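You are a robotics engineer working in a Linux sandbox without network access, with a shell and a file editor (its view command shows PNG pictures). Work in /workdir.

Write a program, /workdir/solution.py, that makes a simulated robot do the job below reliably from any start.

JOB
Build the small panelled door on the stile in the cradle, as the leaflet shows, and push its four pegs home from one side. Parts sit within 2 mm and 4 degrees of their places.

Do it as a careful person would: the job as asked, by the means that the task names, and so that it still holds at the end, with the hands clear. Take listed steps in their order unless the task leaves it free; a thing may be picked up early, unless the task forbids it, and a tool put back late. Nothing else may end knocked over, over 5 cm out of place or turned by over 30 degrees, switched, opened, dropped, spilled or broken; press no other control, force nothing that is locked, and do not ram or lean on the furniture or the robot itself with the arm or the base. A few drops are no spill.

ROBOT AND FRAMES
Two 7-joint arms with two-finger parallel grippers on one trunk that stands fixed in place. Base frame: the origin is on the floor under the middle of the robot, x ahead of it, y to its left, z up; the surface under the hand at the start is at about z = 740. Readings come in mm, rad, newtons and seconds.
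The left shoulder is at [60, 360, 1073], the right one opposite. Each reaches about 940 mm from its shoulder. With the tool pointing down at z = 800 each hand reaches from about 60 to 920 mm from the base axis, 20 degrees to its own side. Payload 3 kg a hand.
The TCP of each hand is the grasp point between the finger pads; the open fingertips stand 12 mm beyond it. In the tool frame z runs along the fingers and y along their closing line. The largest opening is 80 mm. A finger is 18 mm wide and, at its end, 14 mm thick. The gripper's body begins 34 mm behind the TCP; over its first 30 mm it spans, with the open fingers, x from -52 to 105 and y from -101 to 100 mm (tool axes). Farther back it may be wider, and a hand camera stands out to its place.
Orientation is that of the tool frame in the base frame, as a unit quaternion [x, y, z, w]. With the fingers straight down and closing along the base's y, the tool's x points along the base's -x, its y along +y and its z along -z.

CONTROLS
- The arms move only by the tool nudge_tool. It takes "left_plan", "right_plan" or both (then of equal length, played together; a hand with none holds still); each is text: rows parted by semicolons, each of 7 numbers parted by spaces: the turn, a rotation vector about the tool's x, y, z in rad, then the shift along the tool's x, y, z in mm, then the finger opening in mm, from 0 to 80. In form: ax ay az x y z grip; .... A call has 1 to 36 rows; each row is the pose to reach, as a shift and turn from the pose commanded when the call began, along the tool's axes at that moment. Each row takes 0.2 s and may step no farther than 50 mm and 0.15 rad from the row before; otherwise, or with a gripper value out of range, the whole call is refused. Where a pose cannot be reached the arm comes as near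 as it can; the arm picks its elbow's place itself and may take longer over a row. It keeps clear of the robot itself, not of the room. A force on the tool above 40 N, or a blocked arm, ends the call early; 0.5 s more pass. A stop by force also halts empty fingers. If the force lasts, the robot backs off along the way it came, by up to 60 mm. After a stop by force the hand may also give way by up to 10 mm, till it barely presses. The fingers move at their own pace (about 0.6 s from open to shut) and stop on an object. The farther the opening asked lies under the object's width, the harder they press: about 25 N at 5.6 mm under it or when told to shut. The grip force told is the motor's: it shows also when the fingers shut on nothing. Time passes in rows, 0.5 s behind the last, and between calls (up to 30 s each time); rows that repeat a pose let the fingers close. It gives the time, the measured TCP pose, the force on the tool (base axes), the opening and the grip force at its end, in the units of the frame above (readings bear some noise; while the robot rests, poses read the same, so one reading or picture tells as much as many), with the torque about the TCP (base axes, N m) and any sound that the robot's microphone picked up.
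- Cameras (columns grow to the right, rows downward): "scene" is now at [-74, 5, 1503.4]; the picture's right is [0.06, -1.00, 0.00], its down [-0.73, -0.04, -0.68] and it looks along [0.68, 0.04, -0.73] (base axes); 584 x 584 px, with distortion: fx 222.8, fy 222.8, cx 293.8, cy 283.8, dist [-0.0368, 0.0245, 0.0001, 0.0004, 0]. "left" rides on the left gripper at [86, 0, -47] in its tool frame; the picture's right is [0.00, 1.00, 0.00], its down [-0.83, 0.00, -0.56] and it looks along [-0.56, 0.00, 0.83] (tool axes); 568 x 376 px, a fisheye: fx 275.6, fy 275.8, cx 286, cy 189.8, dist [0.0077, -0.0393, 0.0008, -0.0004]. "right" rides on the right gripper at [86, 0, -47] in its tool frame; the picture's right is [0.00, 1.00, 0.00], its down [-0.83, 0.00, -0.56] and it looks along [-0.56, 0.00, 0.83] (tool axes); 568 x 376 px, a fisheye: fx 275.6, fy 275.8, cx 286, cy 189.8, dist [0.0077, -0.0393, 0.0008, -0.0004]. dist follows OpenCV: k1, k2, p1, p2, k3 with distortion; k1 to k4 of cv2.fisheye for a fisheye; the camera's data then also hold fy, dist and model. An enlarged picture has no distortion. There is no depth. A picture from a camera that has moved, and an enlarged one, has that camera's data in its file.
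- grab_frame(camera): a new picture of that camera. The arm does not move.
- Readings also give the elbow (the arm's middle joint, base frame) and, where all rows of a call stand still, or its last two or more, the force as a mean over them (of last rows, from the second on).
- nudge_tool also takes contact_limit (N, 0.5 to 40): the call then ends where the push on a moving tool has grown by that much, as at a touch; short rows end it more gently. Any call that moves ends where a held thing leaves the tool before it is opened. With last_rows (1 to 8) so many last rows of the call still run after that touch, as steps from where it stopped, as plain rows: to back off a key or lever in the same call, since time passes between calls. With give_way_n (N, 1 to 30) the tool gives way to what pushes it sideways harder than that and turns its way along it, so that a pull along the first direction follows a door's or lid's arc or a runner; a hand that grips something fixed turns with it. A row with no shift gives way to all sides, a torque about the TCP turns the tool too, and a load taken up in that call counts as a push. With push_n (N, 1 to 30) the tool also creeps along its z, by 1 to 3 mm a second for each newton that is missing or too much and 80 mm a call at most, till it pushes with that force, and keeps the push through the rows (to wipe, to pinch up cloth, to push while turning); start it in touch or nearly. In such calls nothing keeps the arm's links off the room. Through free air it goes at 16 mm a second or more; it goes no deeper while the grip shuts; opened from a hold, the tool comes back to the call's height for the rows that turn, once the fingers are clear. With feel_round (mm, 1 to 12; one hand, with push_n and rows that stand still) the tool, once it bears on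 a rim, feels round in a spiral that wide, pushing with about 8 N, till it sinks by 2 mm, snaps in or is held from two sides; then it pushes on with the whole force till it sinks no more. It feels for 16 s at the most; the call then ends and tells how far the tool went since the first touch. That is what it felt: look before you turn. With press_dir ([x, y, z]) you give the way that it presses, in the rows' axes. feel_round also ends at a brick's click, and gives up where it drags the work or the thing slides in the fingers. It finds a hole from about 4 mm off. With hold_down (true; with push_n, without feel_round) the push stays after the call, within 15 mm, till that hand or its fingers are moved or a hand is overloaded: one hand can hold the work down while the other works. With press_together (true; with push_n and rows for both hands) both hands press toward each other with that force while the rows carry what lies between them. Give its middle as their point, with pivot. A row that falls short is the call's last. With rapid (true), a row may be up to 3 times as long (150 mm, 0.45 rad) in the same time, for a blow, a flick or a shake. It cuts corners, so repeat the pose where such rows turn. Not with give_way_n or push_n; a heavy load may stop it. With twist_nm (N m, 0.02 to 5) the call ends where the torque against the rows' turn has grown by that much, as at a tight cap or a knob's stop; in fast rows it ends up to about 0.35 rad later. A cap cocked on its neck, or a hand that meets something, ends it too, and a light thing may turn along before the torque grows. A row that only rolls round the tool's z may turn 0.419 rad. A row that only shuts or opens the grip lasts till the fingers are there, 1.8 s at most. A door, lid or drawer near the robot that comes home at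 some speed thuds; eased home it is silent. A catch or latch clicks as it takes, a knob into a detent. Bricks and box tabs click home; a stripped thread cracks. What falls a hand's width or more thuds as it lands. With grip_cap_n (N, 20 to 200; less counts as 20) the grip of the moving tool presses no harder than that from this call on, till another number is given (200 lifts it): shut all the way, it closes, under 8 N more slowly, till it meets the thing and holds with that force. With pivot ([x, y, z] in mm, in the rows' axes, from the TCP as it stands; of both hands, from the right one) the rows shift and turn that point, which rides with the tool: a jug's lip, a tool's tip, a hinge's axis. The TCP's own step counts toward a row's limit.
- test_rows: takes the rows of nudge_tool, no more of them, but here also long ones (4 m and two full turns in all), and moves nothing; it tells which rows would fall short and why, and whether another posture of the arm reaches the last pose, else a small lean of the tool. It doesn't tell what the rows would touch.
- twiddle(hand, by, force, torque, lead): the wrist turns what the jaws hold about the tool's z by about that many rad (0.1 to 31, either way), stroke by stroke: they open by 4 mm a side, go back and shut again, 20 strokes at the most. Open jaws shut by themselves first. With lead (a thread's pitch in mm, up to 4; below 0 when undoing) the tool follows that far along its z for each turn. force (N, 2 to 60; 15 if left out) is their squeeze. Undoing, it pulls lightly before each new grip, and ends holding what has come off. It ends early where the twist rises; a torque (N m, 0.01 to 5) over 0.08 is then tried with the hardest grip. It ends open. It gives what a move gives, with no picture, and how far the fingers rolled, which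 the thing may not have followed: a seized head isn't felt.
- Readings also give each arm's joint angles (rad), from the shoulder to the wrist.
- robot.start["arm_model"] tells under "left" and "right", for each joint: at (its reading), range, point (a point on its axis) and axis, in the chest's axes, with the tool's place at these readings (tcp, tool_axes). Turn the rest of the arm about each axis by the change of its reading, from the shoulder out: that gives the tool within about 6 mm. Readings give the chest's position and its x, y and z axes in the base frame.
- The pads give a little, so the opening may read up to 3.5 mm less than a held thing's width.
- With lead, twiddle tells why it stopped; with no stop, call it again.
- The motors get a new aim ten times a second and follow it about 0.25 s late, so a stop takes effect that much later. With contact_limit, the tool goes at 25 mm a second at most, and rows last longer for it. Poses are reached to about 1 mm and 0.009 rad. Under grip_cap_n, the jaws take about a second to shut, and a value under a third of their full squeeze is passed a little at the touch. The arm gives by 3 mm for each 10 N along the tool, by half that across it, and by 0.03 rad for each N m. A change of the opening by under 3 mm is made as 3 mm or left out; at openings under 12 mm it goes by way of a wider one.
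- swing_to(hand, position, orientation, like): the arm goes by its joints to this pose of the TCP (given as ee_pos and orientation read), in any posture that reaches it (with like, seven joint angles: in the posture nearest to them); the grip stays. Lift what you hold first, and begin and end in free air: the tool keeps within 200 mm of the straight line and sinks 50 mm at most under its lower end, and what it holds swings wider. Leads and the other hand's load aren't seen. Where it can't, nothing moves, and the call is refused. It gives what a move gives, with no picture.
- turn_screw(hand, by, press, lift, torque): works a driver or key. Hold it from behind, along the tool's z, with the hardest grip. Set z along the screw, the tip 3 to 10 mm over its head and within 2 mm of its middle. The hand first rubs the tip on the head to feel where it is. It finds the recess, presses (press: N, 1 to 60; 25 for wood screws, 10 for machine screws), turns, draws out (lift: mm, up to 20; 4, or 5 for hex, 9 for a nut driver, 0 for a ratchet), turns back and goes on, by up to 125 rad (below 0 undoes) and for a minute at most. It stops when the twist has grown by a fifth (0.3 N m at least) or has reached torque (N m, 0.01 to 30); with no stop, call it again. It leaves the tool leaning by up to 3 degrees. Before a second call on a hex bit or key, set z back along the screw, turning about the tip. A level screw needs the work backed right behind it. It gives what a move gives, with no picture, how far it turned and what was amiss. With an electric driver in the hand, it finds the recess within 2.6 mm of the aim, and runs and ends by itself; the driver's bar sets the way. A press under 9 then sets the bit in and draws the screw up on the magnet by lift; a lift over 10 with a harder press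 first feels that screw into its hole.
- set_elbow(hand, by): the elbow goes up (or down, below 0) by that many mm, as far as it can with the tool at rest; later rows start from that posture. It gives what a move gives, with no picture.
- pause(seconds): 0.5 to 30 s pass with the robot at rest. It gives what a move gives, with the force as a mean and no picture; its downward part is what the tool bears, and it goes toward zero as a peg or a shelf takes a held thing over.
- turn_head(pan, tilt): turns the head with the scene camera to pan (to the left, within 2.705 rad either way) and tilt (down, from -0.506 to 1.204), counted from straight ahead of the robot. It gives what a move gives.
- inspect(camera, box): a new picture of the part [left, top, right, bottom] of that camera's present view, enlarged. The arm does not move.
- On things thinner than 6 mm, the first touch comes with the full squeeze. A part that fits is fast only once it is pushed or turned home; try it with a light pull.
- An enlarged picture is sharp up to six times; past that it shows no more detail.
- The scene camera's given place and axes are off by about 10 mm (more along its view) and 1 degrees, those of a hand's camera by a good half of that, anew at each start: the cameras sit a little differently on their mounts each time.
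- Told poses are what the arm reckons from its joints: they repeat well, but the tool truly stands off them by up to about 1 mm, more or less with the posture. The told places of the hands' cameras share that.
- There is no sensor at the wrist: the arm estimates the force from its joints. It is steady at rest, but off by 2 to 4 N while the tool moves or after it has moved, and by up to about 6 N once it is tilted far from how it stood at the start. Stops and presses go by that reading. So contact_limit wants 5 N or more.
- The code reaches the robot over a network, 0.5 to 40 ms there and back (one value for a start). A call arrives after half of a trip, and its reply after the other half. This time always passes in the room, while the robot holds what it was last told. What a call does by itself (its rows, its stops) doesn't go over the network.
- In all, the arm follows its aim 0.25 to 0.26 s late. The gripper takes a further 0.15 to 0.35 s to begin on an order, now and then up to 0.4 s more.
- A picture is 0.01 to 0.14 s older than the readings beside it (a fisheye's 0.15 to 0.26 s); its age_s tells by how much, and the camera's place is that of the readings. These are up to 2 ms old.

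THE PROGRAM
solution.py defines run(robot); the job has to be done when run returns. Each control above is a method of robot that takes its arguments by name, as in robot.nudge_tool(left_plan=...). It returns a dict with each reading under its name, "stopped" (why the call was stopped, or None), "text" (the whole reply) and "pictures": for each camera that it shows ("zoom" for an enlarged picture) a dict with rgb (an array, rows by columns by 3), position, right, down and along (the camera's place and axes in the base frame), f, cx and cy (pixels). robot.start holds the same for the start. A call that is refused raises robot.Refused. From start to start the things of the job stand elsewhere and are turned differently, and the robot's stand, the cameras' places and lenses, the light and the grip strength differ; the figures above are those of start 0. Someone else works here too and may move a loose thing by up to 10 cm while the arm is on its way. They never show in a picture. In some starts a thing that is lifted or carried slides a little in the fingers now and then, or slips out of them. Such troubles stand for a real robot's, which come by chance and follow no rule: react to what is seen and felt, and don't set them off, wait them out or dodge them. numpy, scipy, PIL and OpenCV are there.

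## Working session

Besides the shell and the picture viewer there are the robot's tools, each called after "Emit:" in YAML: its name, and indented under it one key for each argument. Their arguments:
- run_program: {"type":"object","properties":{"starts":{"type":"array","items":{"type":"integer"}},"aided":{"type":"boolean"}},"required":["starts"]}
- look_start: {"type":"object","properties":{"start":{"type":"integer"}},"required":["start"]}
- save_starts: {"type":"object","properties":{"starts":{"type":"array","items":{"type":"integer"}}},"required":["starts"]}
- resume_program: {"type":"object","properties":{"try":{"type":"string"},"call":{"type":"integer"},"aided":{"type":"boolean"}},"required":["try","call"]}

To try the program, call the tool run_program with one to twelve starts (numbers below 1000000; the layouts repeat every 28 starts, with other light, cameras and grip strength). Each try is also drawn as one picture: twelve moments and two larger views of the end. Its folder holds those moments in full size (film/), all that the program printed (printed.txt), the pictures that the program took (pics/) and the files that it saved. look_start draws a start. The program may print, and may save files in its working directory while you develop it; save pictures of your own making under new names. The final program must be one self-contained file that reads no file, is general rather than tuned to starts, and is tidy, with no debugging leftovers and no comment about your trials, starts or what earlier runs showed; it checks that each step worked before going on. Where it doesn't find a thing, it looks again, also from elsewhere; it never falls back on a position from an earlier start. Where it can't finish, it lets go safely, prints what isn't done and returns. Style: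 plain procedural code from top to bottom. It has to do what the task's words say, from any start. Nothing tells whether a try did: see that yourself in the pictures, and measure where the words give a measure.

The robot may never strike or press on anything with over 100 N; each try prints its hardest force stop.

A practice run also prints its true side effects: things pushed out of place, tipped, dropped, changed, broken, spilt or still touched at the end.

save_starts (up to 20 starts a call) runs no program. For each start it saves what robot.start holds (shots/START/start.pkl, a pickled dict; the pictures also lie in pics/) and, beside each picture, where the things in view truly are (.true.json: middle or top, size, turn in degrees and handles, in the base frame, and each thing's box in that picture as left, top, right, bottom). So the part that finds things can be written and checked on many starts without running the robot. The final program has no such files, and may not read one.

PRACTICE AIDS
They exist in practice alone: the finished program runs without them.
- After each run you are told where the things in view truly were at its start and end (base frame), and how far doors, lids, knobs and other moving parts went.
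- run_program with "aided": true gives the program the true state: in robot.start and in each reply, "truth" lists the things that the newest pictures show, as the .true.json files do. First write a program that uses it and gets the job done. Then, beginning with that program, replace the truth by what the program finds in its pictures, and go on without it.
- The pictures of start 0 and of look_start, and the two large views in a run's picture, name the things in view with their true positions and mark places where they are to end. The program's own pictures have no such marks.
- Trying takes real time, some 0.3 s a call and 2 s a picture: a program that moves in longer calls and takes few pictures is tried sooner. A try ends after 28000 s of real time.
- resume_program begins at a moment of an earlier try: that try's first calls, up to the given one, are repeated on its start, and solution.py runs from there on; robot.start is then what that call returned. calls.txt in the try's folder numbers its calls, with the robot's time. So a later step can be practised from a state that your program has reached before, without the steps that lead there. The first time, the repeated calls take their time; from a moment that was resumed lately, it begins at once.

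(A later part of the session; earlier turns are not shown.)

```bash
cd /workdir && for r in 023 024 026 029 032 033; do echo "== $r"; awk 'f{print} /_calls\[0\]=[0-9]/{f=1}' runs/${r}_start9/solution.py | cut -c1-170 | head -22; done; grep -A3 -B3 'lever' runs/036_start37/log.txt | cut -c1-200; grep -E 'push' runs/036_start37/log.txt | head -4
```

```text
== 023

_ci=close_in
def close_in(robot,name,plan):
    host=carried(); _ci(robot,name,plan); taker=plan['hand']; giver=OTHER[taker]
    say('call',_calls[0]); pickle.dump((things,arms),open('state_%d.pkl'%_calls[0],'wb'))
    a,b=(name,host) if reaches_into(name,host)>reaches_into(host,name) else (host,name)
    skin=carry(pose_of(a),shape_of(a)['skin']); d=depth_inside(skin[:,None],obstacles(set(things)-{b})); spot=skin[d>1].mean(0)
    y=pose_of(b)[:3,1]; away=y*np.sign(y@(pose_of(name)-pose_of(host))[:3,3]*0+y@(spot-pose_of(b)[:3,3]))*(1 if a==name else -1)
    n=pose_of(b)[:3,0]; say(a,b,spot,away,n)
    start=arms[taker]['aim']; p0={h:arms[h]['pose'][:3,3] for h in HANDS}; f0={h:arms[h]['force'] for h in HANDS}
    def rep(t): say(t,*['%s d %s F %s gap %.1f'%(h,np.array([(arms[h]['pose'][:3,3]-p0[h])@away]),np.array([(arms[h]['force']-f0[h])@away,norm(arms[h]['force']-f0[h])]),a
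    for out in (3,5,7,8,9,10,11,12,14,16,18,22):
        for ang in (0,9,-9,0):
            T=frame(p=spot+away*out)@spin(n,ang)@frame(p=-spot)@start
            arms[taker]['aim']=arms[taker]['aim']; ok=glide(robot,taker,T,3)
            if ang==0 or not ok: rep('out %d ang %d %s'%(out,ang,ok))
    v=look(robot,taker,None,corners_of(host)); refit([v],host,slides(host)); refit([v],name,slides(name)); say('depth',reaches_into(a,b))
    raise RuntimeError('end')
== 024

_ci=close_in
def close_in(robot,name,plan):
    host=carried(); _ci(robot,name,plan); taker=plan['hand']; giver=OTHER[taker]
    say('call',_calls[0]); pickle.dump((things,arms),open('state_%d.pkl'%_calls[0],'wb'))
    a,b=(name,host) if reaches_into(name,host)>reaches_into(host,name) else (host,name)
    skin=carry(pose_of(a),shape_of(a)['skin']); d=depth_inside(skin[:,None],obstacles(set(things)-{b})); spot=skin[d>1].mean(0)
    y=pose_of(b)[:3,1]; away=y*np.sign(y@(pose_of(name)-pose_of(host))[:3,3]*0+y@(spot-pose_of(b)[:3,3]))*(1 if a==name else -1)
    n=pose_of(b)[:3,0]; say(a,b,spot,away,n)
    start=arms[taker]['aim']; p0={h:arms[h]['pose'][:3,3] for h in HANDS}; f0={h:arms[h]['force'] for h in HANDS}
    def rep(t): say(t,*['%s d %s F %s gap %.1f'%(h,np.array([(arms[h]['pose'][:3,3]-p0[h])@away]),np.array([(arms[h]['force']-f0[h])@away,norm(arms[h]['force']-f0[h])]),a
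    for out in (4,7,9,11,13,15,18,22):
        for ang in (0,12,-12,0):
            T=frame(p=spot+away*out)@spin(n,ang)@frame(p=-spot)@start
            arms[taker]['aim']=arms[taker]['aim']; ok=glide(robot,taker,T,3)
            rep('out %d ang %d %s'%(out,ang,ok))
    v=look(robot,taker,None,corners_of(host)); refit([v,look(robot,giver,None)],host,slides(host)); refit([v],name,slides(name)); say('depth',reaches_into(a,b))
    raise RuntimeError
== 026

_note=note
def note(r):
    for h in HANDS: arms[h]['torque']=np.array(r[h+'_ft_torque'])
    return _note(r)
def next_step(robot):
    name,host='rail 2','rail 3'; taker,giver='right','left'; a,b=host,name
    G=pose_of(b); T=pose_of(a); away=np.array([-0.7,0.15,-0.7]); n=G[:3,0]*np.sign(G[:3,0]@[0,1,0])
    c=carry(T,grid([0],(-20,20),(-52,52))); spot=c[np.argmin(abs((c-G[:3,3])@away))]; say(spot,(spot-G[:3,3])@away)
    start=arms[taker]['aim']; p0={h:arms[h]['pose'] for h in HANDS}; f0={h:arms[h]['force'] for h in HANDS}; t0={h:arms[h]['torque'] for h in HANDS}
    def rep(t): say(t,*['%s d %.1f rot %.1f F %s M %.2f gap %.1f'%(h[0],(arms[h]['pose'][:3,3]-p0[h][:3,3])@away,apart(p0[h],arms[h]['pose'])[1],np.array([(arms[h]['force
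    for out,ang in ((2,0),(2,-5),(2,-10),(2,-15),(2,-20),(3,-25),(4,-30),(8,-30),(12,-30),(18,-25)):
        ok=glide(robot,taker,frame(p=spot+away*out)@spin(n,ang)@frame(p=-spot)@start,3); note(robot.pause(seconds=.5))
        rep('out %d ang %d %s'%(out,ang,ok))
    raise RuntimeError
== 029

_note=note
def note(r):
    for h in HANDS: arms[h]['torque']=np.array(r[h+'_ft_torque'])
    return _note(r)
def next_step(robot):
    name,host='rail 2','rail 3'; taker,giver='right','left'; a,b=host,name
    G=pose_of(b); T=pose_of(a); away=np.array([-0.7,0.15,-0.7]); n=G[:3,2]
    spot=np.array([603.47,-8.56,947.81])
    start=arms[taker]['aim']; p0={h:arms[h]['pose'] for h in HANDS}; f0={h:arms[h]['force'] for h in HANDS}; t0={h:arms[h]['torque'] for h in HANDS}
    def rep(t): say(t,*['%s d %.1f rot %.1f F %s M %.2f gap %.1f'%(h[0],(arms[h]['pose'][:3,3]-p0[h][:3,3])@away,apart(p0[h],arms[h]['pose'])[1],np.array([(arms[h]['force
    for out,ang in ((3,0),(3,7),(3,14),(3,21),(3,0),(4,-7),(4,-14),(4,-21),(5,0),(6,21),(7,-21),(8,0),(14,0),(20,0)):
        ok=glide(robot,taker,frame(p=spot+away*out)@spin(n,ang)@frame(p=-spot)@start,3); note(robot.pause(seconds=.5))
        rep('out %d ang %d %s'%(out,ang,ok))
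    raise RuntimeError
== 032

_note=note
def note(r):
    for h in HANDS: arms[h]['torque']=np.array(r[h+'_ft_torque'])
    return _note(r)
def next_step(robot):
    a,b='rail 3','rail 2'; G=pose_of(b); T=pose_of(a)
    zs=np.sign((G[:3,3]-T[:3,3])@T[:3,2])           # wedged end of T
    zg=np.sign((T[:3,3]-G[:3,3])@G[:3,2])           # open side of G
    K=GRIPS['middle rail']; m=(K['width']==40)&(K['tool'][:,2,3]*zs<-30); GRIPS['middle rail']={k:v[m] for k,v in K.items()}
    GRIPS['end rail']=face_grips(SHAPES['end rail'],1,(0,0,68*zg),(12,13,14),[(x,0,68*zg) for x in (-3,3)])
    GRIPS['end rail']['width']=GRIPS['end rail']['width']+0.
    say(len(GRIPS['end rail']['width']),m.sum())
    try: pick_up(robot,[b],[])
    except Setback as e: say(e)
    plan=plan_hand_over(a,[]); say(plan)
    giver,taker='left','right'
    rest(robot,taker); travel(robot,giver,plan['offer']); close_in(robot,a,plan)
    say('call',_calls[0]); pickle.dump((things,arms),open('state_%d.pkl'%_calls[0],'wb'))
    G=pose_of(b); away=unit(arms[giver]['pose'][:3,3]-arms[taker]['pose'][:3,3]); n=G[:3,0]; away=unit(away-n*(away@n)); say(away@G[:3,:3])
    start=arms[taker]['aim']; p0={h:arms[h]['pose'] for h in HANDS}; f0={h:arms[h]['force'] for h in HANDS}; t0={h:arms[h]['torque'] for h in HANDS}
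    def rep(t): say(t,*['%s d %.1f rot %.1f F %s M %.2f gap %.1f'%(h[0],(arms[h]['pose'][:3,3]-p0[h][:3,3])@away,apart(p0[h],arms[h]['pose'])[1],np.array([(arms[h]['force
== 033

_note=note
def note(r):
    for h in HANDS: arms[h]['torque']=np.array(r[h+'_ft_torque'])
    return _note(r)
def next_step(robot):
    a,b='rail 3','rail 2'; G=pose_of(b); T=pose_of(a)
    giver,taker='left','right'
    G=pose_of(b); away=unit(arms[giver]['pose'][:3,3]-arms[taker]['pose'][:3,3]); n=G[:3,0]; away=unit(away-n*(away@n)); say(away@G[:3,:3])
    start=arms[taker]['aim']; p0={h:arms[h]['pose'] for h in HANDS}; f0={h:arms[h]['force'] for h in HANDS}; t0={h:arms[h]['torque'] for h in HANDS}
    def rep(t): say(t,*['%s d %.1f rot %.1f F %s M %.2f gap %.1f'%(h[0],(arms[h]['pose'][:3,3]-p0[h][:3,3])@away,apart(p0[h],arms[h]['pose'])[1],np.array([(arms[h]['force
    for s in (24,32,37,42,46,50,54,58,62,40,20,0,-20):
        ok=glide(robot,taker,frame(p=away*s)@start,1.5); note(robot.pause(seconds=.5))
        rep('in %d %s'%(s,ok))
    raise RuntimeError
[ 159  92]  refit v2 rail 2 score 0.76 n [183] moved [-0.1  0.2  1.  -1.   0.5 -0.4] at [600.8  -6.4 929.7] views [0.74] [0.4] gap 25.8
[ 168  96]  gap right 25.8
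[ 211 114]  push right asked 35.0 went 35.1 limit 12 True F [-2.7 -0.6 -1.7]
[ 211 114]  lever forces [3, 4, 8, 10, 12, 15, 18, 19, 20, 23, 22, 22, 25, 24, 25, 11, 4, 3] gaps [28.1, 25.3]
[ 226 122]  refit v3 rail 2 score 0.82 n [129] moved [ 1.5  0.2  7.1  0.1 -1.7 -0.1] at [638.  -12.5 943.4] views [0.69] [0.4] gap 25.3
[ 226 122]  votes {'rail 1': ('end', [-53.0, 0.0, -63.0]), 'rail 2': ('mid', [0.0, -146.0, -40.0]), 'rail 3': ('end', [-48.0, 0.0, -8.0])}
[ 247 130]  refit v4 rail 2 score 0.83 n [128] moved [-0.4  0.1  0.4  0.1  0.3 -0.2] at [525.6 250.1 806.4] views [0.54] [0.6] gap 25.3
[ 211 114]  push right asked 35.0 went 35.1 limit 12 True F [-2.7 -0.6 -1.7]
[ 257 132]  push right asked 8.0 went 5.0 limit 8 True F [-0.6 -1.2  6.6]
[ 296 152]  push left asked 8.0 went 4.6 limit 8 True F [-1.2  2.9  4.6]
[ 364 201]  push left asked 36.9 went 33.5 limit 8 True F [1.  2.  8.7]
```

```bash
cd /workdir; ls; wc -l src/*.py; ls runs 2>/dev/null | tail -20
```

```text
build.sh
data
dev
keep
pics
runs
shots
solution.py
src
start0
   86 src/10_geometry.py
  178 src/20_shapes.py
   48 src/25_door.py
  174 src/30_arm.py
  129 src/40_motion.py
  205 src/50_seeing.py
  236 src/55_finding.py
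  276 src/60_planning.py
  171 src/65_looking.py
  242 src/70_handling.py
  131 src/75_joining.py
  126 src/80_job.py
 2002 total
038_start14
038_start22
038_start25
039_start25
040_start25
041_start16
041_start17
041_start18
041_start19
041_start20
042_start19
043_start19
044_start19
045_start21
045_start23
045_start24
045_start26
045_start27
045_start42
045_start53
```

```bash
cd /workdir; cat src/60_planning.py
```

```text
# ---------------------------------------------------------------- choosing grips and postures

PLAY = 10           # the jaws open this much wider than the part
STAND_OFF = 70      # the hand looks at a part from this far before it takes it
HAND_OVER = 4       # what passing a part to the other hand costs against other choices


def face_grips(shape, axis, middle, half, spots, price=0):
    """Tool poses on a part, with widths and costs, that close along an axis on a block with the pads at the spots."""
    axes = np.roll(np.eye(3), 1 - axis, axis=1)
    turns = (frame(axes) @ spin(Y, np.arange(0, 360, 15))[:, None] @ np.array(HALF_TURNS[::2])).reshape(-1, 4, 4)
    tools = (frame(p=spots)[:, None] @ turns @ shift(z=-3)).reshape(-1, 4, 4)
    pads = carry(tools, grid(np.linspace(-8, 8, 5), [0], np.linspace(-5, 11, 5)))
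    on_face = (abs(pads - middle) <= half).all(2).mean(1)
    palm = box_gap(put_balls(tools, PALM), (frame(p=-shape['boxes'][:, 0]), shape['boxes'][:, 1]))
    cost = price + 1.5 * (1 - on_face) + (norm(tools[:, :3, 3], axis=1) / 70) ** 2 + np.maximum(0, 8 - palm) / 12
    good = (on_face >= .55) & (palm > 3)
    return dict(tool=tools[good], width=np.full(good.sum(), 2. * half[axis]), cost=cost[good])


def grips_of(kind):
    shape = SHAPES[kind]
    middle, half = shape['boxes'][0]
    if kind == 'peg':
        slanted = [spin(X, roll) @ shift(-14.5) @ spin(Y, 90 + tilt) @ spin(Z, 180) @ shift(z=-3)
                   for roll, tilt in grid((0, -11, 11, -22, 22), (30, 35, 60))]
        by_the_tips = [shift(-8.5 - 5 * (a >= 0), 0, 12 * np.cos(a) + 9 * abs(np.sin(a)) - 3.7) @ frame(turn(Y, np.pi - a)) @ S
                       for a in np.radians(np.arange(-45, 46, 15)) for S in HALF_TURNS[::2]]
        tools = np.array(slanted + by_the_tips)
        sets = [dict(tool=tools, width=np.full(len(tools), 13.), cost=1 + abs(tools[:, 2, 1]) + (tools[:, 2, 3] > 6) * (4 + 2 * tools[:, 2, 2]))]
    elif kind == 'panel':
        sets = [face_grips(shape, 0, middle, (7, 28.5, 38), grid([0], (-22, -8, 0, 8, 22), (-34, -29, 29, 34)))]
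    elif kind == 'stile':
        along = (-70, -25, 0, 25, 70)
        sets = [face_grips(shape, 0, middle, half, grid([0], along, (-8, 8))),
                face_grips(shape, 2, middle, half, grid((-4, 4), along, [0]))]
    else:
        along = (-40, -20, 0, 20, 40)
        sets = [face_grips(shape, 1, middle, half, grid((-6, -2, 2, 6), [0], along)),
                face_grips(shape, 0, middle, half, grid([0], (-10, 0, 10), along))]
        for z in (-68, 68):
            sets += [face_grips(shape, 0, (0, 0, z), (3.9, 13, 14), [(0, 0, z)], 1),
                     face_grips(shape, 1, (0, 0, z), (12, 13, 14), grid((-3, 3), [0], [z]), 2)]
    return {key: np.concatenate([grips[key] for grips in sets]) for key in sets[0]}


GRIPS = {kind: grips_of(kind) for kind in SYMMETRIES}


def swept_hand(width):
    """Balls that cover a hand as it comes up to a part of this width, shuts, opens and leaves."""
    spheres = hand_balls(width + PLAY)
    fingers = spheres[len(PALM):]
    return np.r_[spheres, hand_balls(width)[len(PALM):], fingers - [0, 0, 15, 0], fingers - [0, 0, 30, 0], spheres - [0, 0, 45, 0]]


def crowding(hand, tools, widths, boxes, stroke, margin=2.2):
    """A cost for each tool pose and its straight stroke: infinite out of reach or where the hand would touch something."""
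    cost = np.zeros(len(tools))
    shifts = frame(p=np.linspace(0, 1, 2 + int(norm(stroke) / 45))[:, None] * stroke)
    for T in shifts[[0, -1]]:
        local = rotate(flip(tools[:, :3, :3]), arms[hand]['points'][0] - carry(T, tools[:, :3, 3])) + [0, 0, 207]
        cost[(np.hypot(norm(local[:, :2], axis=1) - 88, local[:, 2]) > 716) | (local[:, 2] > 520)] = np.inf
    for width in set(widths):
        for k, T in enumerate(shifts):
            live = np.flatnonzero(np.isfinite(cost) & (widths == width))
            if len(live):
                spheres = put_balls(T @ tools[live], hand_balls(width) if k else swept_hand(width))
                gaps = np.array([box_gap(part, boxes) for part in np.split(spheres, [len(PALM)], 1)])
                cost[live] = np.maximum(cost[live], np.where(gaps < margin, np.inf, np.maximum(0, 8 - gaps) / 6).sum(0))
    return cost


def boxes_near(point, skip):
    to_box, half = obstacles(skip)
    near = norm(np.maximum(abs(carry(to_box, [point])[:, 0]) - half, 0), axis=1) < 330
    return to_box[near], half[near]


def reaches_into(name, other, lifts=(0,)):
    """How deep a part reaches into the bulk of another, at most, when it is lifted by these heights."""
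    skin = carry(pose_of(name), shape_of(name)['skin'])
    return depth_inside(np.concatenate([skin + z * Z for z in lifts]), obstacles(set(things) - {other}))


def wedge_of(name):
    """If the part is one of two rails that stick together: the one with its tenon in the other's groove, and that other."""
    rails = [rail for rail in loose() if 'rail' in rail and not things[rail].get('lost')]
    return next((pair for pair in itertools.permutations(rails, 2) if name in pair and reaches_into(*pair) > 4.5), ())


def lever_of(wedge):
    """The direction in which the first of two wedged rails stands out from the second."""
    A, B = (pose_of(name) for name in wedge)
    return A[:3, 2] * np.sign(A[:3, 2] @ (A - B)[:3, 3])


def ways_in(name, goals):
    """The goals, each with every turn of the part that leaves it looking the same."""
    return [dict(goal, pose=goal['pose'] @ S, turn=S) for goal in goals for S in SYMMETRIES[things[name]['kind']]]


def placing_costs(name, hand, grips, goals, margin=2.2):
    """For each goal and grip, how hard it is to put the part there, before the arm's posture is known.

    With a peg the hand leans to its own side, so that the other hand can look between its pads and the door."""
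    costs = np.zeros((len(goals), len(grips['width'])))
    for k, goal in enumerate(goals):
        tools, boxes = goal['pose'] @ grips['tool'], boxes_near(goal['pose'][:3, 3], [name])
        costs[k] = goal['cost'] + crowding(hand, tools, grips['width'], boxes, -goal['way'] * (goal['depth'] + 35), margin)
        if things[name]['kind'] == 'peg':
            costs[k] += np.maximum(0, tools[:, 1, 2] * SIDE[hand] - tools[:, 2, 2] / 2)
    return costs


def held_costs(name, goals, margin):
    """The same for the grip in which a part is held now."""
    grip = dict(tool=inv(things[name]['grip'])[None], width=np.array([things[name]['width']]))
    return placing_costs(name, things[name]['hand'], grip, goals, margin)[:, 0]


def plan_placing(name, hand, tool, goals, costs):
    """The cheapest goal for a part held at tool: cost, goal and the posture in which to arrive before it."""
    best, other = (np.inf, None, None), arm_balls(OTHER[hand], resting_posture(OTHER[hand]))
    for k in np.argsort(costs):
        if costs[k] + .1 < best[0]:
            goal, T = goals[k], goals[k]['pose'] @ tool
            poses = [frame(p=-goal['way'] * back) @ T for back in np.linspace(goal['depth'] + 35, 0, 2 + goal['depth'] // 60)]
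            cost, posture = best_posture(hand, poses + [T @ shift(z=-45)], obstacles([name]), other)
            best = min(best, (costs[k] + cost, goal, posture), key=lambda b: b[0])
    return best


def cheapest_grip(name, hand, costs, goals, plan_taking, ceiling=np.inf):
    """Weighs grips by what plan_taking(index) asks for them and by what is still to do with the part afterwards."""
    grips = GRIPS[things[name]['kind']]
    for tool in things[name].get('failed', ()):
        costs = costs + 2 * (abs(grips['tool'] - tool) / [.4, .4, .4, 12] < 1).all((1, 2))
    if wedge_of(name):
        outer = grips['tool'][:, 2, 3] * np.sign(pose_of(name)[:3, 2] @ lever_of(wedge_of(name)))
        costs = costs + (68 - outer) / 7 + 8 * abs(grips['tool'][:, 0, 1])
    live = np.flatnonzero(np.isfinite(costs))
    placing = placing_costs(name, hand, {key: rows[live] for key, rows in grips.items()}, goals)
    passing = np.inf if things[name]['kind'] == 'peg' else HAND_OVER
    passing = passing + np.maximum(0, 1 - norm(grips['tool'][live, :3, 3], axis=1) / 40)
    least = costs[live] + np.minimum(placing.min(0, initial=np.inf), passing)
    best, found = (ceiling, None), 0
    for k in np.argsort(least):
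        if least[k] + .3 < best[0] and found < 25:
            onward = min(plan_placing(name, hand, grips['tool'][live[k]], goals, placing[:, k])[0], passing[k])
            if costs[live[k]] + onward < best[0]:
                cost, plan = plan_taking(live[k])
                found += np.isfinite(cost)
                if costs[live[k]] + onward + cost < best[0]:
                    best = costs[live[k]] + onward + cost, dict(plan, hand=hand, width=grips['width'][live[k]],
                                                                tool=grips['tool'][live[k]])
    return best


def in_block(name):
    return things[name]['kind'] == 'peg' and reaches_into(name, 'jig') > 6


def way_out(name):
    """How a part leaves its place: a peg in the peg block along its axis, all else upwards."""
    return -35 * pose_of(name)[:3, 0] if in_block(name) else 60 * Z


def plan_pick(name, goals, without=()):
    """The cost and plan of the best way to pick a part up. At the edge of its reach the hand takes it askew, and it settles in the jaws."""
    if things[name]['kind'] == 'peg':
        set_pose(name, pose_of(name) @ frame(turn(X, -np.arctan2(*pose_of(name)[2, 1:3]))))
    grips, T, stroke = GRIPS[things[name]['kind']], pose_of(name), way_out(name)
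    boxes, best = boxes_near(T[:3, 3], [name, *without]), (np.inf, None)
    for size in (0, 6, 9, 12, 15, 18) if things[name]['kind'] != 'peg' else [0]:
        for hand, skew in itertools.product(HANDS, {size, -size}):
            tools = T @ grips['tool'] @ shift(z=3) @ spin(X, skew) @ shift(z=-3)
            costs = grips['cost'] + size / 6 + crowding(hand, tools, grips['width'] + size / 3, boxes, stroke)
            other = arm_balls(OTHER[hand], resting_posture(OTHER[hand]))

            def plan_taking(k):
                poses = [tools[k] @ shift(z=-STAND_OFF), tools[k], frame(p=stroke) @ tools[k]]
                cost, posture = best_posture(hand, poses, obstacles(), other)
                return cost, dict(posture=posture, skew=skew)
            best = min(best, cheapest_grip(name, hand, costs, goals, plan_taking, best[0]), key=lambda b: b[0])
        if best[0] < size / 6 + 3 + HAND_OVER:
            break
    return best


def plan_hand_over(name, goals):
    """The best grip for the other hand, and postures in which the two hands meet over the bench."""
    thing, grips = things[name], GRIPS[things[name]['kind']]
    giver, taker, held = thing['hand'], OTHER[thing['hand']], inv(thing['grip'])
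    rotations = Rotation.random(3000, random_state=0).as_matrix()
    boxes, giver_hand = obstacles(held_by(giver)), put_balls(held, swept_hand(thing['width']))
    for other in set(held_by(giver)) - {name}:
        skin = carry(held @ things[other]['grip'], shape_of(other)['skin'])
        giver_hand = np.r_[giver_hand, np.c_[skin, np.full(len(skin), -8)]]
    middle = carry(pose_of('jig'), (-190, 0, 190)) * [1, .3, 1]

    def plan_taking(k):
        tool, best = grips['tool'][k], (np.inf, None)
        gap = ball_gap(put_balls(tool, swept_hand(grips['width'][k])), giver_hand)
        if gap < 10:
            return best
        natural = sum(rotations @ T[:3, 2] @ (.5, -.7 * SIDE[hand], -.5) for hand, T in ((giver, held), (taker, tool)))
        for T in frame(rotations[np.argsort(-natural)[:12]], middle):
            if box_gap(put_balls(T, np.r_[giver_hand, put_balls(tool, swept_hand(40))]), boxes) > 30:
                cost, offer = best_posture(giver, [T @ held, T @ held @ shift(z=-STAND_OFF)], boxes)
                if cost < best[0]:
                    more, posture = best_posture(taker, [T @ tool @ shift(z=-STAND_OFF), T @ tool], boxes, arm_balls(giver, offer))
                    best = min(best, (cost + more, dict(offer=offer, posture=posture, skew=0)), key=lambda b: b[0])
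        return best[0] + max(0, 25 - gap) / 15, best[1]
    apart_enough = norm(grips['tool'][:, :3, 3] - held[:3, 3], axis=1) > 30
    return cheapest_grip(name, taker, np.where(apart_enough, grips['cost'], np.inf), goals, plan_taking)[1]


def plan_touch(name, base, rolls, stroke):
    """The hand, posture and tool pose in which shut fingertips come along the z of base to its origin, for a stroke from there."""
    way, boxes, best = base[:3, 2], boxes_near(base[:3, 3], [name]), (np.inf, None)
    changes = grid(rolls, (0, 15, -15, 30, -30, 45, -45))
    tools = base @ spin(Z, changes[:, 0]) @ spin(Y, changes[:, 1]) @ frame(p=np.sign(changes[:, 1:]) * 8 * X - 12 * Z)
    for hand in HANDS:
        crowded = [crowding(hand, tools, np.full(len(tools), -PLAY / 2), boxes, leg) for leg in (-way * 40, stroke)]
        costs = abs(changes[:, 1]) / 20 + np.maximum(*crowded)
        for k in np.argsort(costs)[:40]:
            if costs[k] < best[0]:
                poses = [frame(p=leg) @ tools[k] for leg in (-way * 45, way * 8, stroke + way * 8)]
                cost, posture = best_posture(hand, poses, obstacles(), arm_balls(OTHER[hand], resting_posture(OTHER[hand])))
                best = min(best, (costs[k] + cost, dict(hand=hand, posture=posture, tool=tools[k], way=way, stroke=stroke)), key=lambda b: b[0])
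    return best[1]


def plan_shove(name, goals):
    """The shortest level push from behind that takes a lying part to where it can be gripped, or None."""
    T, (middle, half), boxes = pose_of(name), shape_of(name)['boxes'][0], obstacles([name])
    skin, up = carry(T, shape_of(name)['skin']), abs(T[2, :3]).argmax()
    rolls = range(0, 360, 30 if things[name]['kind'] == 'peg' else 180)
    for distance, axis, sign in itertools.product(range(25, 170, 20), {0, 1, 2} - {up}, (-1, 1)):
        way = unit(sign * T[:3, axis] * [1, 1, 0])
        spot = carry(T, middle) - sign * T[:3, axis] * (half[axis] + 19) + (half[up] - 5.5) * Z
        free = depth_inside(np.concatenate([skin + way * mm for mm in range(5, distance + 15, 5)]), boxes) < 4
        plan = free and plan_touch(name, frame(np.c_[np.cross(Z, way), way, -Z], spot), rolls, way * (distance + 12))
        set_pose(name, frame(p=way * distance) @ T)
        helps = plan and plan_pick(name, ways_in(name, goals))[1]
        set_pose(name, T)
        if helps:
            return plan


def viewpoint(hand, points, azimuth, elevation, distance, later=(), along=None):
    """A posture from which the hand's camera sees the points, as nearly as can be from the given side.

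    later are poses that the other hand will take: it must keep off them all, and see past the first.
    along is a line that the view should not stray far from."""
    target, boxes, best = np.mean(points, 0), obstacles(held_by(hand)), (np.inf, None)
    other = [arm_balls(OTHER[hand], q) for q in [None] + [q for T in later for q in nearest_posture(OTHER[hand], T)]]
    hiding, screens = np.concatenate(other[:2]), {name: pose_of(name) for name in standing() if later}
    keep_off = np.concatenate([arm_balls(OTHER[hand], load=True)] + other[1:])
    changes = grid(np.arange(-60, 61, 15), (0, -12, 12, 24) + (-24,) * (along is not None), (0, -30, 30), (8, -6, 20))
    costs = abs(changes - [0, 0, 0, 8]) @ (1 / 40, 1 / 30, 1 / 100, 1 / 50)
    aiming = frame(np.array([[0, 0, 1], [1, 0, 0], [0, 1, 0.]]))
    for cost, (aside, up, roll, dip) in zip(np.sort(costs), changes[np.argsort(costs)]):
        C = frame(p=target) @ spin(Z, azimuth + aside) @ spin(Y, elevation + up) @ aiming @ shift(z=-distance)
        cost += 0 if along is None else 8 * max(0, .65 - abs(C[:3, 2] @ along))
        if cost + .1 < best[0]:
            T = C @ spin(X, -dip) @ spin(Z, roll) @ inv(CAMERA)
            spheres = put_balls(T, hand_balls(80))
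            if box_gap(spheres, boxes) > 25 and ball_gap(spheres, keep_off) > 25:
                cost += 4 * (1 - in_sight(points, C[:3, 3], hiding, screens).mean())
                strained, posture = best_posture(hand, [T], boxes, keep_off)
                best = min(best, (cost + strained, posture), key=lambda b: b[0])
    return best[1]
```

```bash
cd /workdir; cat src/70_handling.py src/80_job.py
```

```text
# ---------------------------------------------------------------- handling a part

def check_hold(name):
    """Raises a setback if the jaws have lost the part."""
    hand = things[name]['hand']
    for held in held_by(hand):
        things[held]['width'] = arms[hand]['gap']
        if arms[hand]['gap'] < 2.5:
            let_go(held, lost=True)
    if not held_by(hand):
        raise Setback('the %s slipped out of the jaws' % name)


def release(robot, hand):
    """Opens the jaws a little and backs out."""
    for name in held_by(hand):
        let_go(name)
    set_jaws(robot, hand, max(arms[hand]['gap'] + PLAY + 1, 13))
    glide(robot, hand, arms[hand]['aim'] @ shift(z=-45), 8)


def lift_askew(robot, hand, normal, stroke):
    """Draws a part that is pinched askew out of its slot: leaning against the pinch, so that it does not wedge."""
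    aim = arms[hand]['aim']
    lean = frame(p=3 * np.sign(normal @ aim[:3, 2]) * normal) @ aim
    glide(robot, hand, lean)
    glide(robot, hand, frame(p=stroke) @ lean, 15)
    glide(robot, hand, frame(p=stroke * 1.1) @ lean, grip_cap_n=200)


def check_neighbours(view, name):
    """Raises a setback if the view shows that another loose part has left its place."""
    for other in set(loose()) & set(standing()) - {name}:
        votes = support([view], other)
        if len(votes) > 150 and votes.mean() < .3:
            things[other]['lost'] = refit([view], other, None, 4, 4) < SEEN
            raise Setback('the %s has moved' % other)


def close_in(robot, name, plan):
    """Looks at the part from close by and shuts the jaws on it, where it lies or in the other hand."""
    hand, thing, giver = plan['hand'], things[name], things[name].get('hand')
    set_jaws(robot, hand, plan['width'] + PLAY + abs(plan['skew']) / 3)
    travel(robot, hand, plan['posture'])
    expected = pose_of(name)
    view = look(robot, hand, None, corners_of(name))
    if giver:
        check_hold(name)
    if refit([view], name, slides(name) if giver else None, 2.5 if giver else 2) < SEEN:
        if thing.get('rides') or not giver:
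            thing.update(hand=None, rides=False, lost=True)
        raise Setback('the %s is not where it was' % name)
    if max(apart(expected, pose_of(name))) > 6:
        raise Setback('the %s has moved' % name)
    if not giver:
        check_neighbours(view, name)
    target = as_told(hand, pose_of(name) @ plan['tool'] @ shift(z=3) @ spin(X, plan['skew']) @ shift(z=-3))
    glide(robot, hand, target @ shift(z=-45), grip_cap_n=20 if plan['skew'] else 200)
    if not glide(robot, hand, target, 4, contact_limit=10):
        glide(robot, hand, target @ shift(z=-STAND_OFF))
        thing['failed'] = thing.get('failed', []) + [plan['tool']]
        raise Setback('the hand met something on its way to the %s' % name)
    set_jaws(robot, hand, 0)
    if not -4.5 < arms[hand]['gap'] - plan['width'] < 2 + abs(plan['skew']) / 3:
        release(robot, hand)
        thing['failed'] = thing.get('failed', []) + [plan['tool']]
        raise Setback('the jaws did not close on the %s' % name)
    thing.update(pose=pose_of(name), hand=hand, grip=inv(plan['tool']), rides=False, failed=[])


def lift(robot, name, plan):
    """Takes a part from where it lies. What is wedged in it rides along."""
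    hand, stroke, riders = plan['hand'], way_out(name), set(wedge_of(name)) - {name}
    rest(robot, OTHER[hand])
    close_in(robot, name, plan)
    tool = things[name]['pose'] @ plan['tool']
    for rider in riders:
        things[rider].update(grip=inv(tool) @ pose_of(rider), hand=hand, rides=True)
    if plan['skew']:
        lift_askew(robot, hand, tool[:3, 1], stroke)
    else:
        glide(robot, hand, frame(p=stroke) @ arms[hand]['aim'], 5)
    check_hold(name)
    if riders:
        raise Setback('the %s sticks to another rail' % name)


def lever_apart(robot, name, wedge):
    """With each of two wedged rails in a hand: folds them together till a shoulder levers the tenon out."""
    hand, host = things[name]['hand'], wedge[wedge[0] == name]
    arm, lever = arms[hand], lever_of(wedge)
    own, other = (pose_of(rail)[:3, 2] * np.sign(pose_of(rail)[:3, 2] @ lever) for rail in (name, host))
    hinge = frame(p=pose_of(wedge[0])[:3, 3] - 77 * lever)
    folded = hinge @ spin(unit(np.cross(own, other)), max(0, np.degrees(np.arccos(own @ other)) - 32)) @ inv(hinge) @ arm['aim']
    glide(robot, hand, folded, 2)
    way = unit((arms[OTHER[hand]]['pose'] - folded)[:3, 3])
    for _ in range(4):
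        peak = 0
        for distance in range(3, 80, 3):
            glide(robot, hand, frame(p=way * distance) @ folded, 1.5)
            peak = max(peak, norm(arm['force']))
            if peak > 36 or norm(arm['force']) < peak - 6:
                break
        glide(robot, hand, folded, 3)
        if push(robot, hand, -way, 35, 12):
            return
    release(robot, hand)
    things[name].update(grip=inv(tool_of(OTHER[hand])) @ pose_of(name), hand=OTHER[hand], rides=True)
    raise Setback('the rails would not come apart')


def hand_over(robot, name, goals):
    """The free hand takes a part from the other one, or takes it off the rail that it sticks to."""
    giver, taker, wedge = things[name]['hand'], OTHER[things[name]['hand']], wedge_of(name)
    plan = not held_by(taker) and plan_hand_over(name, goals)
    if not plan:
        things[carried()]['awkward'] = True
        raise Setback('there is no way to pass on the %s' % name)
    rest(robot, taker)
    travel(robot, giver, plan['offer'])
    close_in(robot, name, plan)
    if held_by(giver):
        lever_apart(robot, name, wedge or (name, *held_by(giver)))
    else:
        release(robot, giver)
    rest(robot, giver)
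    check_hold(name)


def study_grip(robot, name):
    """Measures how the part sits in the hand; a rail also shows its groove and hole well from here."""
    view = look(robot, things[name]['hand'], None, corners_of(name))
    check_hold(name)
    if refit([view], name, slides(name)) > SEEN and 'rail' in name:
        weigh_rails([view], [name])


def pick_up(robot, names, goals):
    """Picks up the part that is easiest to bring to one of the goals; tells whether there was one."""
    plans = {name: plan_pick(name, ways_in(name, goals)) for name in names}
    name = min(plans, key=lambda name: plans[name][0], default=None)
    if name and plans[name][1]:
        lift(robot, name, plans[name][1])
    return bool(carried())


def bring(robot, name, goals):
    """Passes a held part on until a hand can carry it before one of the goals. Returns that goal."""
    thing, kind = things[name], things[name]['kind']
    goals = ways_in(name, goals)
    for _ in range(4):
        study_grip(robot, name)
        if thing['kind'] != kind:
            raise Setback('the %s is of the other kind' % name)
        hand = thing['hand']
        _, goal, posture = plan_placing(name, hand, inv(thing['grip']), goals, held_costs(name, goals, .8))
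        if goal:
            rest(robot, OTHER[hand])
            travel(robot, hand, posture)
            thing['grip'] = thing['grip'] @ inv(goal['turn'])
            return dict(goal, pose=goal['pose'] @ inv(goal['turn']))
        hand_over(robot, name, goals)
    thing['awkward'] = True
    raise Setback('there is no way to bring the %s to its place' % name)


def put_fingertips(robot, name, plan):
    """Brings shut fingertips to just before their spot at a part. Returns the pose to be told for that spot."""
    hand, before = plan['hand'], pose_of(name)
    rest(robot, OTHER[hand])
    set_jaws(robot, hand, 0)
    travel(robot, hand, plan['posture'])
    view = look(robot, hand, None, corners_of(name))
    if things[name].get('joint'):
        settle([view])
    elif refit([view], name, None, 1, 1) < SEEN:
        things[name]['lost'] = True
        raise Setback('the %s is not where it was' % name)
    touch = as_told(hand, frame(p=(pose_of(name) - before)[:3, 3] * [1, 1, 0]) @ plan['tool'])
    glide(robot, hand, frame(p=-plan['way'] * 6) @ touch, 8, contact_limit=15)
    return touch


def shove(robot, name, plan):
    """Pushes a lying part along with the side of the shut fingertips."""
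    hand, stroke, before = plan['hand'], plan['stroke'], pose_of(name)
    glide(robot, hand, put_fingertips(robot, name, plan), 1.5, contact_limit=8)
    push(robot, hand, unit(stroke), norm(stroke), 8)
    glide(robot, hand, frame(p=45 * Z - 5 * unit(stroke)) @ arms[hand]['aim'], 8)
    view = look(robot, hand, None, corners_of(name) + stroke)
    things[name]['lost'] = refit([view], name, skids(name, stroke)) < SEEN
    if largest_gap(name, before, pose_of(name)) < 4:
        raise Setback('the %s was not seen to slide' % name)


def free_spots(name):
    """Places on the bench before the board, clear of the other parts, the nearest first."""
    spots = carry(pose_of('jig'), grid([-265], np.arange(-360, 361, 90), [0]))
    room = -depth_inside(spots[:, None], obstacles([name, 'jig']))
    return spots[np.argsort(norm(spots - pose_of(name)[:3, 3], axis=1) + 10 * np.maximum(0, 170 - room))][:3]


def resting_places(name):
    """Goals at which a part lies flat on the bench."""
    sides = (0, 180) if things[name]['kind'] == 'peg' else (-90, 90)
    lying = [spin(Z, yaw) @ spin(Y, side) for yaw, side in grid(np.arange(0, 180, 30), sides)]
    height = carry(lying[0], shape_of(name)['corners'])[:, 2].max()
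    return [dict(pose=frame(p=spot + height * Z) @ T, way=-Z, depth=20, cost=k / 2) for k, spot in enumerate(free_spots(name)) for T in lying]


def put_aside(robot, name):
    """Lays a part down in the open."""
    goals = resting_places(name)
    if things[name].get('rides'):
        hand_over(robot, name, ways_in(name, goals))
    if not carried() and not pick_up(robot, [name], goals):
        raise Setback('there is no grip on the %s' % name)
    goal, hand = bring(robot, name, goals), things[name]['hand']
    view = look(robot, hand, None, corners_of(name))
    check_hold(name)
    refit([view], name, slides(name))
    glide(robot, hand, as_told(hand, shift(z=5) @ goal['pose'] @ inv(things[name]['grip'])), 8, contact_limit=15)
    push(robot, hand, -Z, 8, 8)
    release(robot, hand)
    things[name]['lost'] = refit([look(robot, hand, None, corners_of(name))], name, None, 3, 3) < SEEN


def set_down(robot, hand):
    """Lowers what a hand holds onto the bench however it hangs in the jaws, and lets go."""
    names = held_by(hand)
    T = frame(p=free_spots(names[0])[0]) @ DOWN
    corners = np.concatenate([carry(things[name]['grip'], shape_of(name)['corners']) for name in names] + [[12 * Z]])
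    rest(robot, OTHER[hand])
    cost, posture = best_posture(hand, [shift(z=corners[:, 2].max() + 40) @ T], obstacles(names))
    if np.isfinite(cost):
        travel(robot, hand, posture)
    push(robot, hand, -Z, carry(tool_of(hand), corners)[:, 2].min() - BENCH + 10, 10)
    for name in names:
        let_go(name, lost=True)
    release(robot, hand)


# ---------------------------------------------------------------- the job

RAILS = {'rail %d' % k: 'rail' for k in (1, 2, 3)}
PROUD = {'panel': 2, 'stile': 1.1, 'peg': 1.1}      # a part that stands farther out of its seat is pressed home
EARLY = ('right end rail', 'lower left peg', 'lower right peg')     # these leave more room for the rest
SHORT = {'panel': (0, 8, 16, 24), 'peg': (0, 3, 6, 10)}     # how early the jaws may let go where they have no room


def lying_on(name):
    """The loose parts that are in the way of lifting this one."""
    group = wedge_of(name) or [name]
    return [other for other in loose() if other not in group
            and any(reaches_into(low, other, range(8, 60, 8)) > 0 and pose_of(other)[2, 3] > pose_of(low)[2, 3] for low in group)]


def clear_way(robot, kind, goals):
    """Puts aside a loose part that lies on one of this kind or hems it in, or else pushes that one into the open."""
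    for name in loose(kind):
        for other in lying_on(name):
            return put_aside(robot, (lying_on(other) or [other])[0])
        for other in loose():
            if other != name and things[other]['kind'] not in ('panel', 'peg') and plan_pick(name, ways_in(name, goals), [other])[1]:
                return put_aside(robot, other)
        aside = resting_places(name) if kind == 'peg' else []
        if aside and plan_pick(name, ways_in(name, aside))[1]:
            put_aside(robot, name)
            raise Setback('the %s had to be laid down for a new grip' % name)
        plan = plan_shove(name, goals + aside[:12])
        if plan:
            return shove(robot, name, plan)
    things[loose(kind)[0]]['lost'] = not in_block(loose(kind)[0])
    raise Setback('there is no grip on the %s' % kind)


def fit_next(robot, kind):
    """Fits one loose part of this kind, or first clears the way for it."""
    goals = [goal_for(joint, short) for joint in JOINTS for short in SHORT.get(kind, [0])
             if JOINTS[joint][0] == kind and joint not in fitted() and entered(goal_for(joint, short), 2)]
    due = [goal for goal in goals if goal['joint'] in EARLY] or goals
    later = [dict(goal, cost=goal['cost'] + 3) for goal in goals if 'upper' in goal['joint'] and due is not goals]
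    free = [part for name in loose(kind) if not lying_on(name) for part in wedge_of(name) or [name]]
    if carried() and carried() not in loose(kind):
        put_aside(robot, carried())
    elif carried() or pick_up(robot, free, due) or (later and pick_up(robot, free, later)):
        insert(robot, carried(), bring(robot, carried(), due + later))
    else:
        clear_way(robot, kind, due)


def find_lost(robot, name):
    """Looks for a part in the joint at which it was last known, then round that place."""
    last = pose_of(name)
    for joint in JOINTS:
        if JOINTS[joint][0] == things[name]['kind'] and joint not in fitted():
            missing, aside, _ = misfit(name, joint)
            if aside < 6 and missing < JOINTS[joint][4] + 15:
                hand = 'right' if 'right' in joint else 'left'
                face_door(robot, hand, carry(seat_of(joint), shape_of(name)['corners']))
                try:
                    return measure_joint(robot, name, joint, [hand], min(missing, JOINTS[joint][4] / 3))
                except Setback:
                    set_pose(name, last)
    thing = things.pop(name)
    try:
        find_parts(robot, {name: RAILS.get(name, thing['kind'])}, last[:3, 3] * [1, 1, 0] + (BENCH + 30) * Z)
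    finally:
        things.setdefault(name, thing)


def next_step(robot):
    """Does what is due next; tells whether there was anything left to do."""
    busy = [hand for hand in HANDS if held_by(hand)]
    for hand in busy:
        set_jaws(robot, hand, 0)
        check_hold(held_by(hand)[0])
    riders = [name for name in things if things[name].get('rides')]
    lost = [name for name in things if things[name].get('lost')]
    proud = [name for name in fitted().values()
             if things[name]['proud'] > PROUD.get(things[name]['kind'], 1.5) and things[name].get('pressed', 0) < 3]
    kinds = [kind for kind, *_ in JOINTS.values() if loose(kind)]
    if not set(RAILS) <= set(things):
        things.clear()
        views = find_jig(robot)
        find_parts(robot, RAILS, carry(pose_of('jig'), (-10, 330, 20)), views)
    elif busy and (things[carried()].pop('awkward', False) or len(busy) > 1):
        set_down(robot, things[carried()]['hand'])
    elif riders:
        put_aside(robot, riders[0])
    elif lost and not busy:
        find_lost(robot, lost[0])
    elif proud and not busy:
        things[proud[0]]['pressed'] = things[proud[0]].get('pressed', 0) + 1
        press_home(robot, proud[0])
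    elif kinds:
        fit_next(robot, kinds[0])
    elif not all(things[name]['inspected'] for name in fitted().values()):
        inspect_door(robot)
    else:
        return False
    return True


def leave(robot):
    """Sets down what is still held and takes both hands clear."""
    for hand in HANDS * 3:
        try:
            if held_by(hand):
                set_down(robot, hand)
            rest(robot, hand)
        except Setback as setback:
            print(setback)


def run(robot):
    set_up_arms(robot.start)
    setbacks = []
    while len(setbacks) < 30 and max(map(setbacks.count, setbacks), default=0) < 4:
        try:
            if not next_step(robot):
                break
        except Setback as setback:
            print(setback)
            setbacks.append(str(setback))
    leave(robot)
    undone = [joint for joint in JOINTS if joint not in fitted() or not things[fitted()[joint]]['seated']]
    print('not in place: ' + ', '.join(undone) if undone else 'the door is built and pegged')
```

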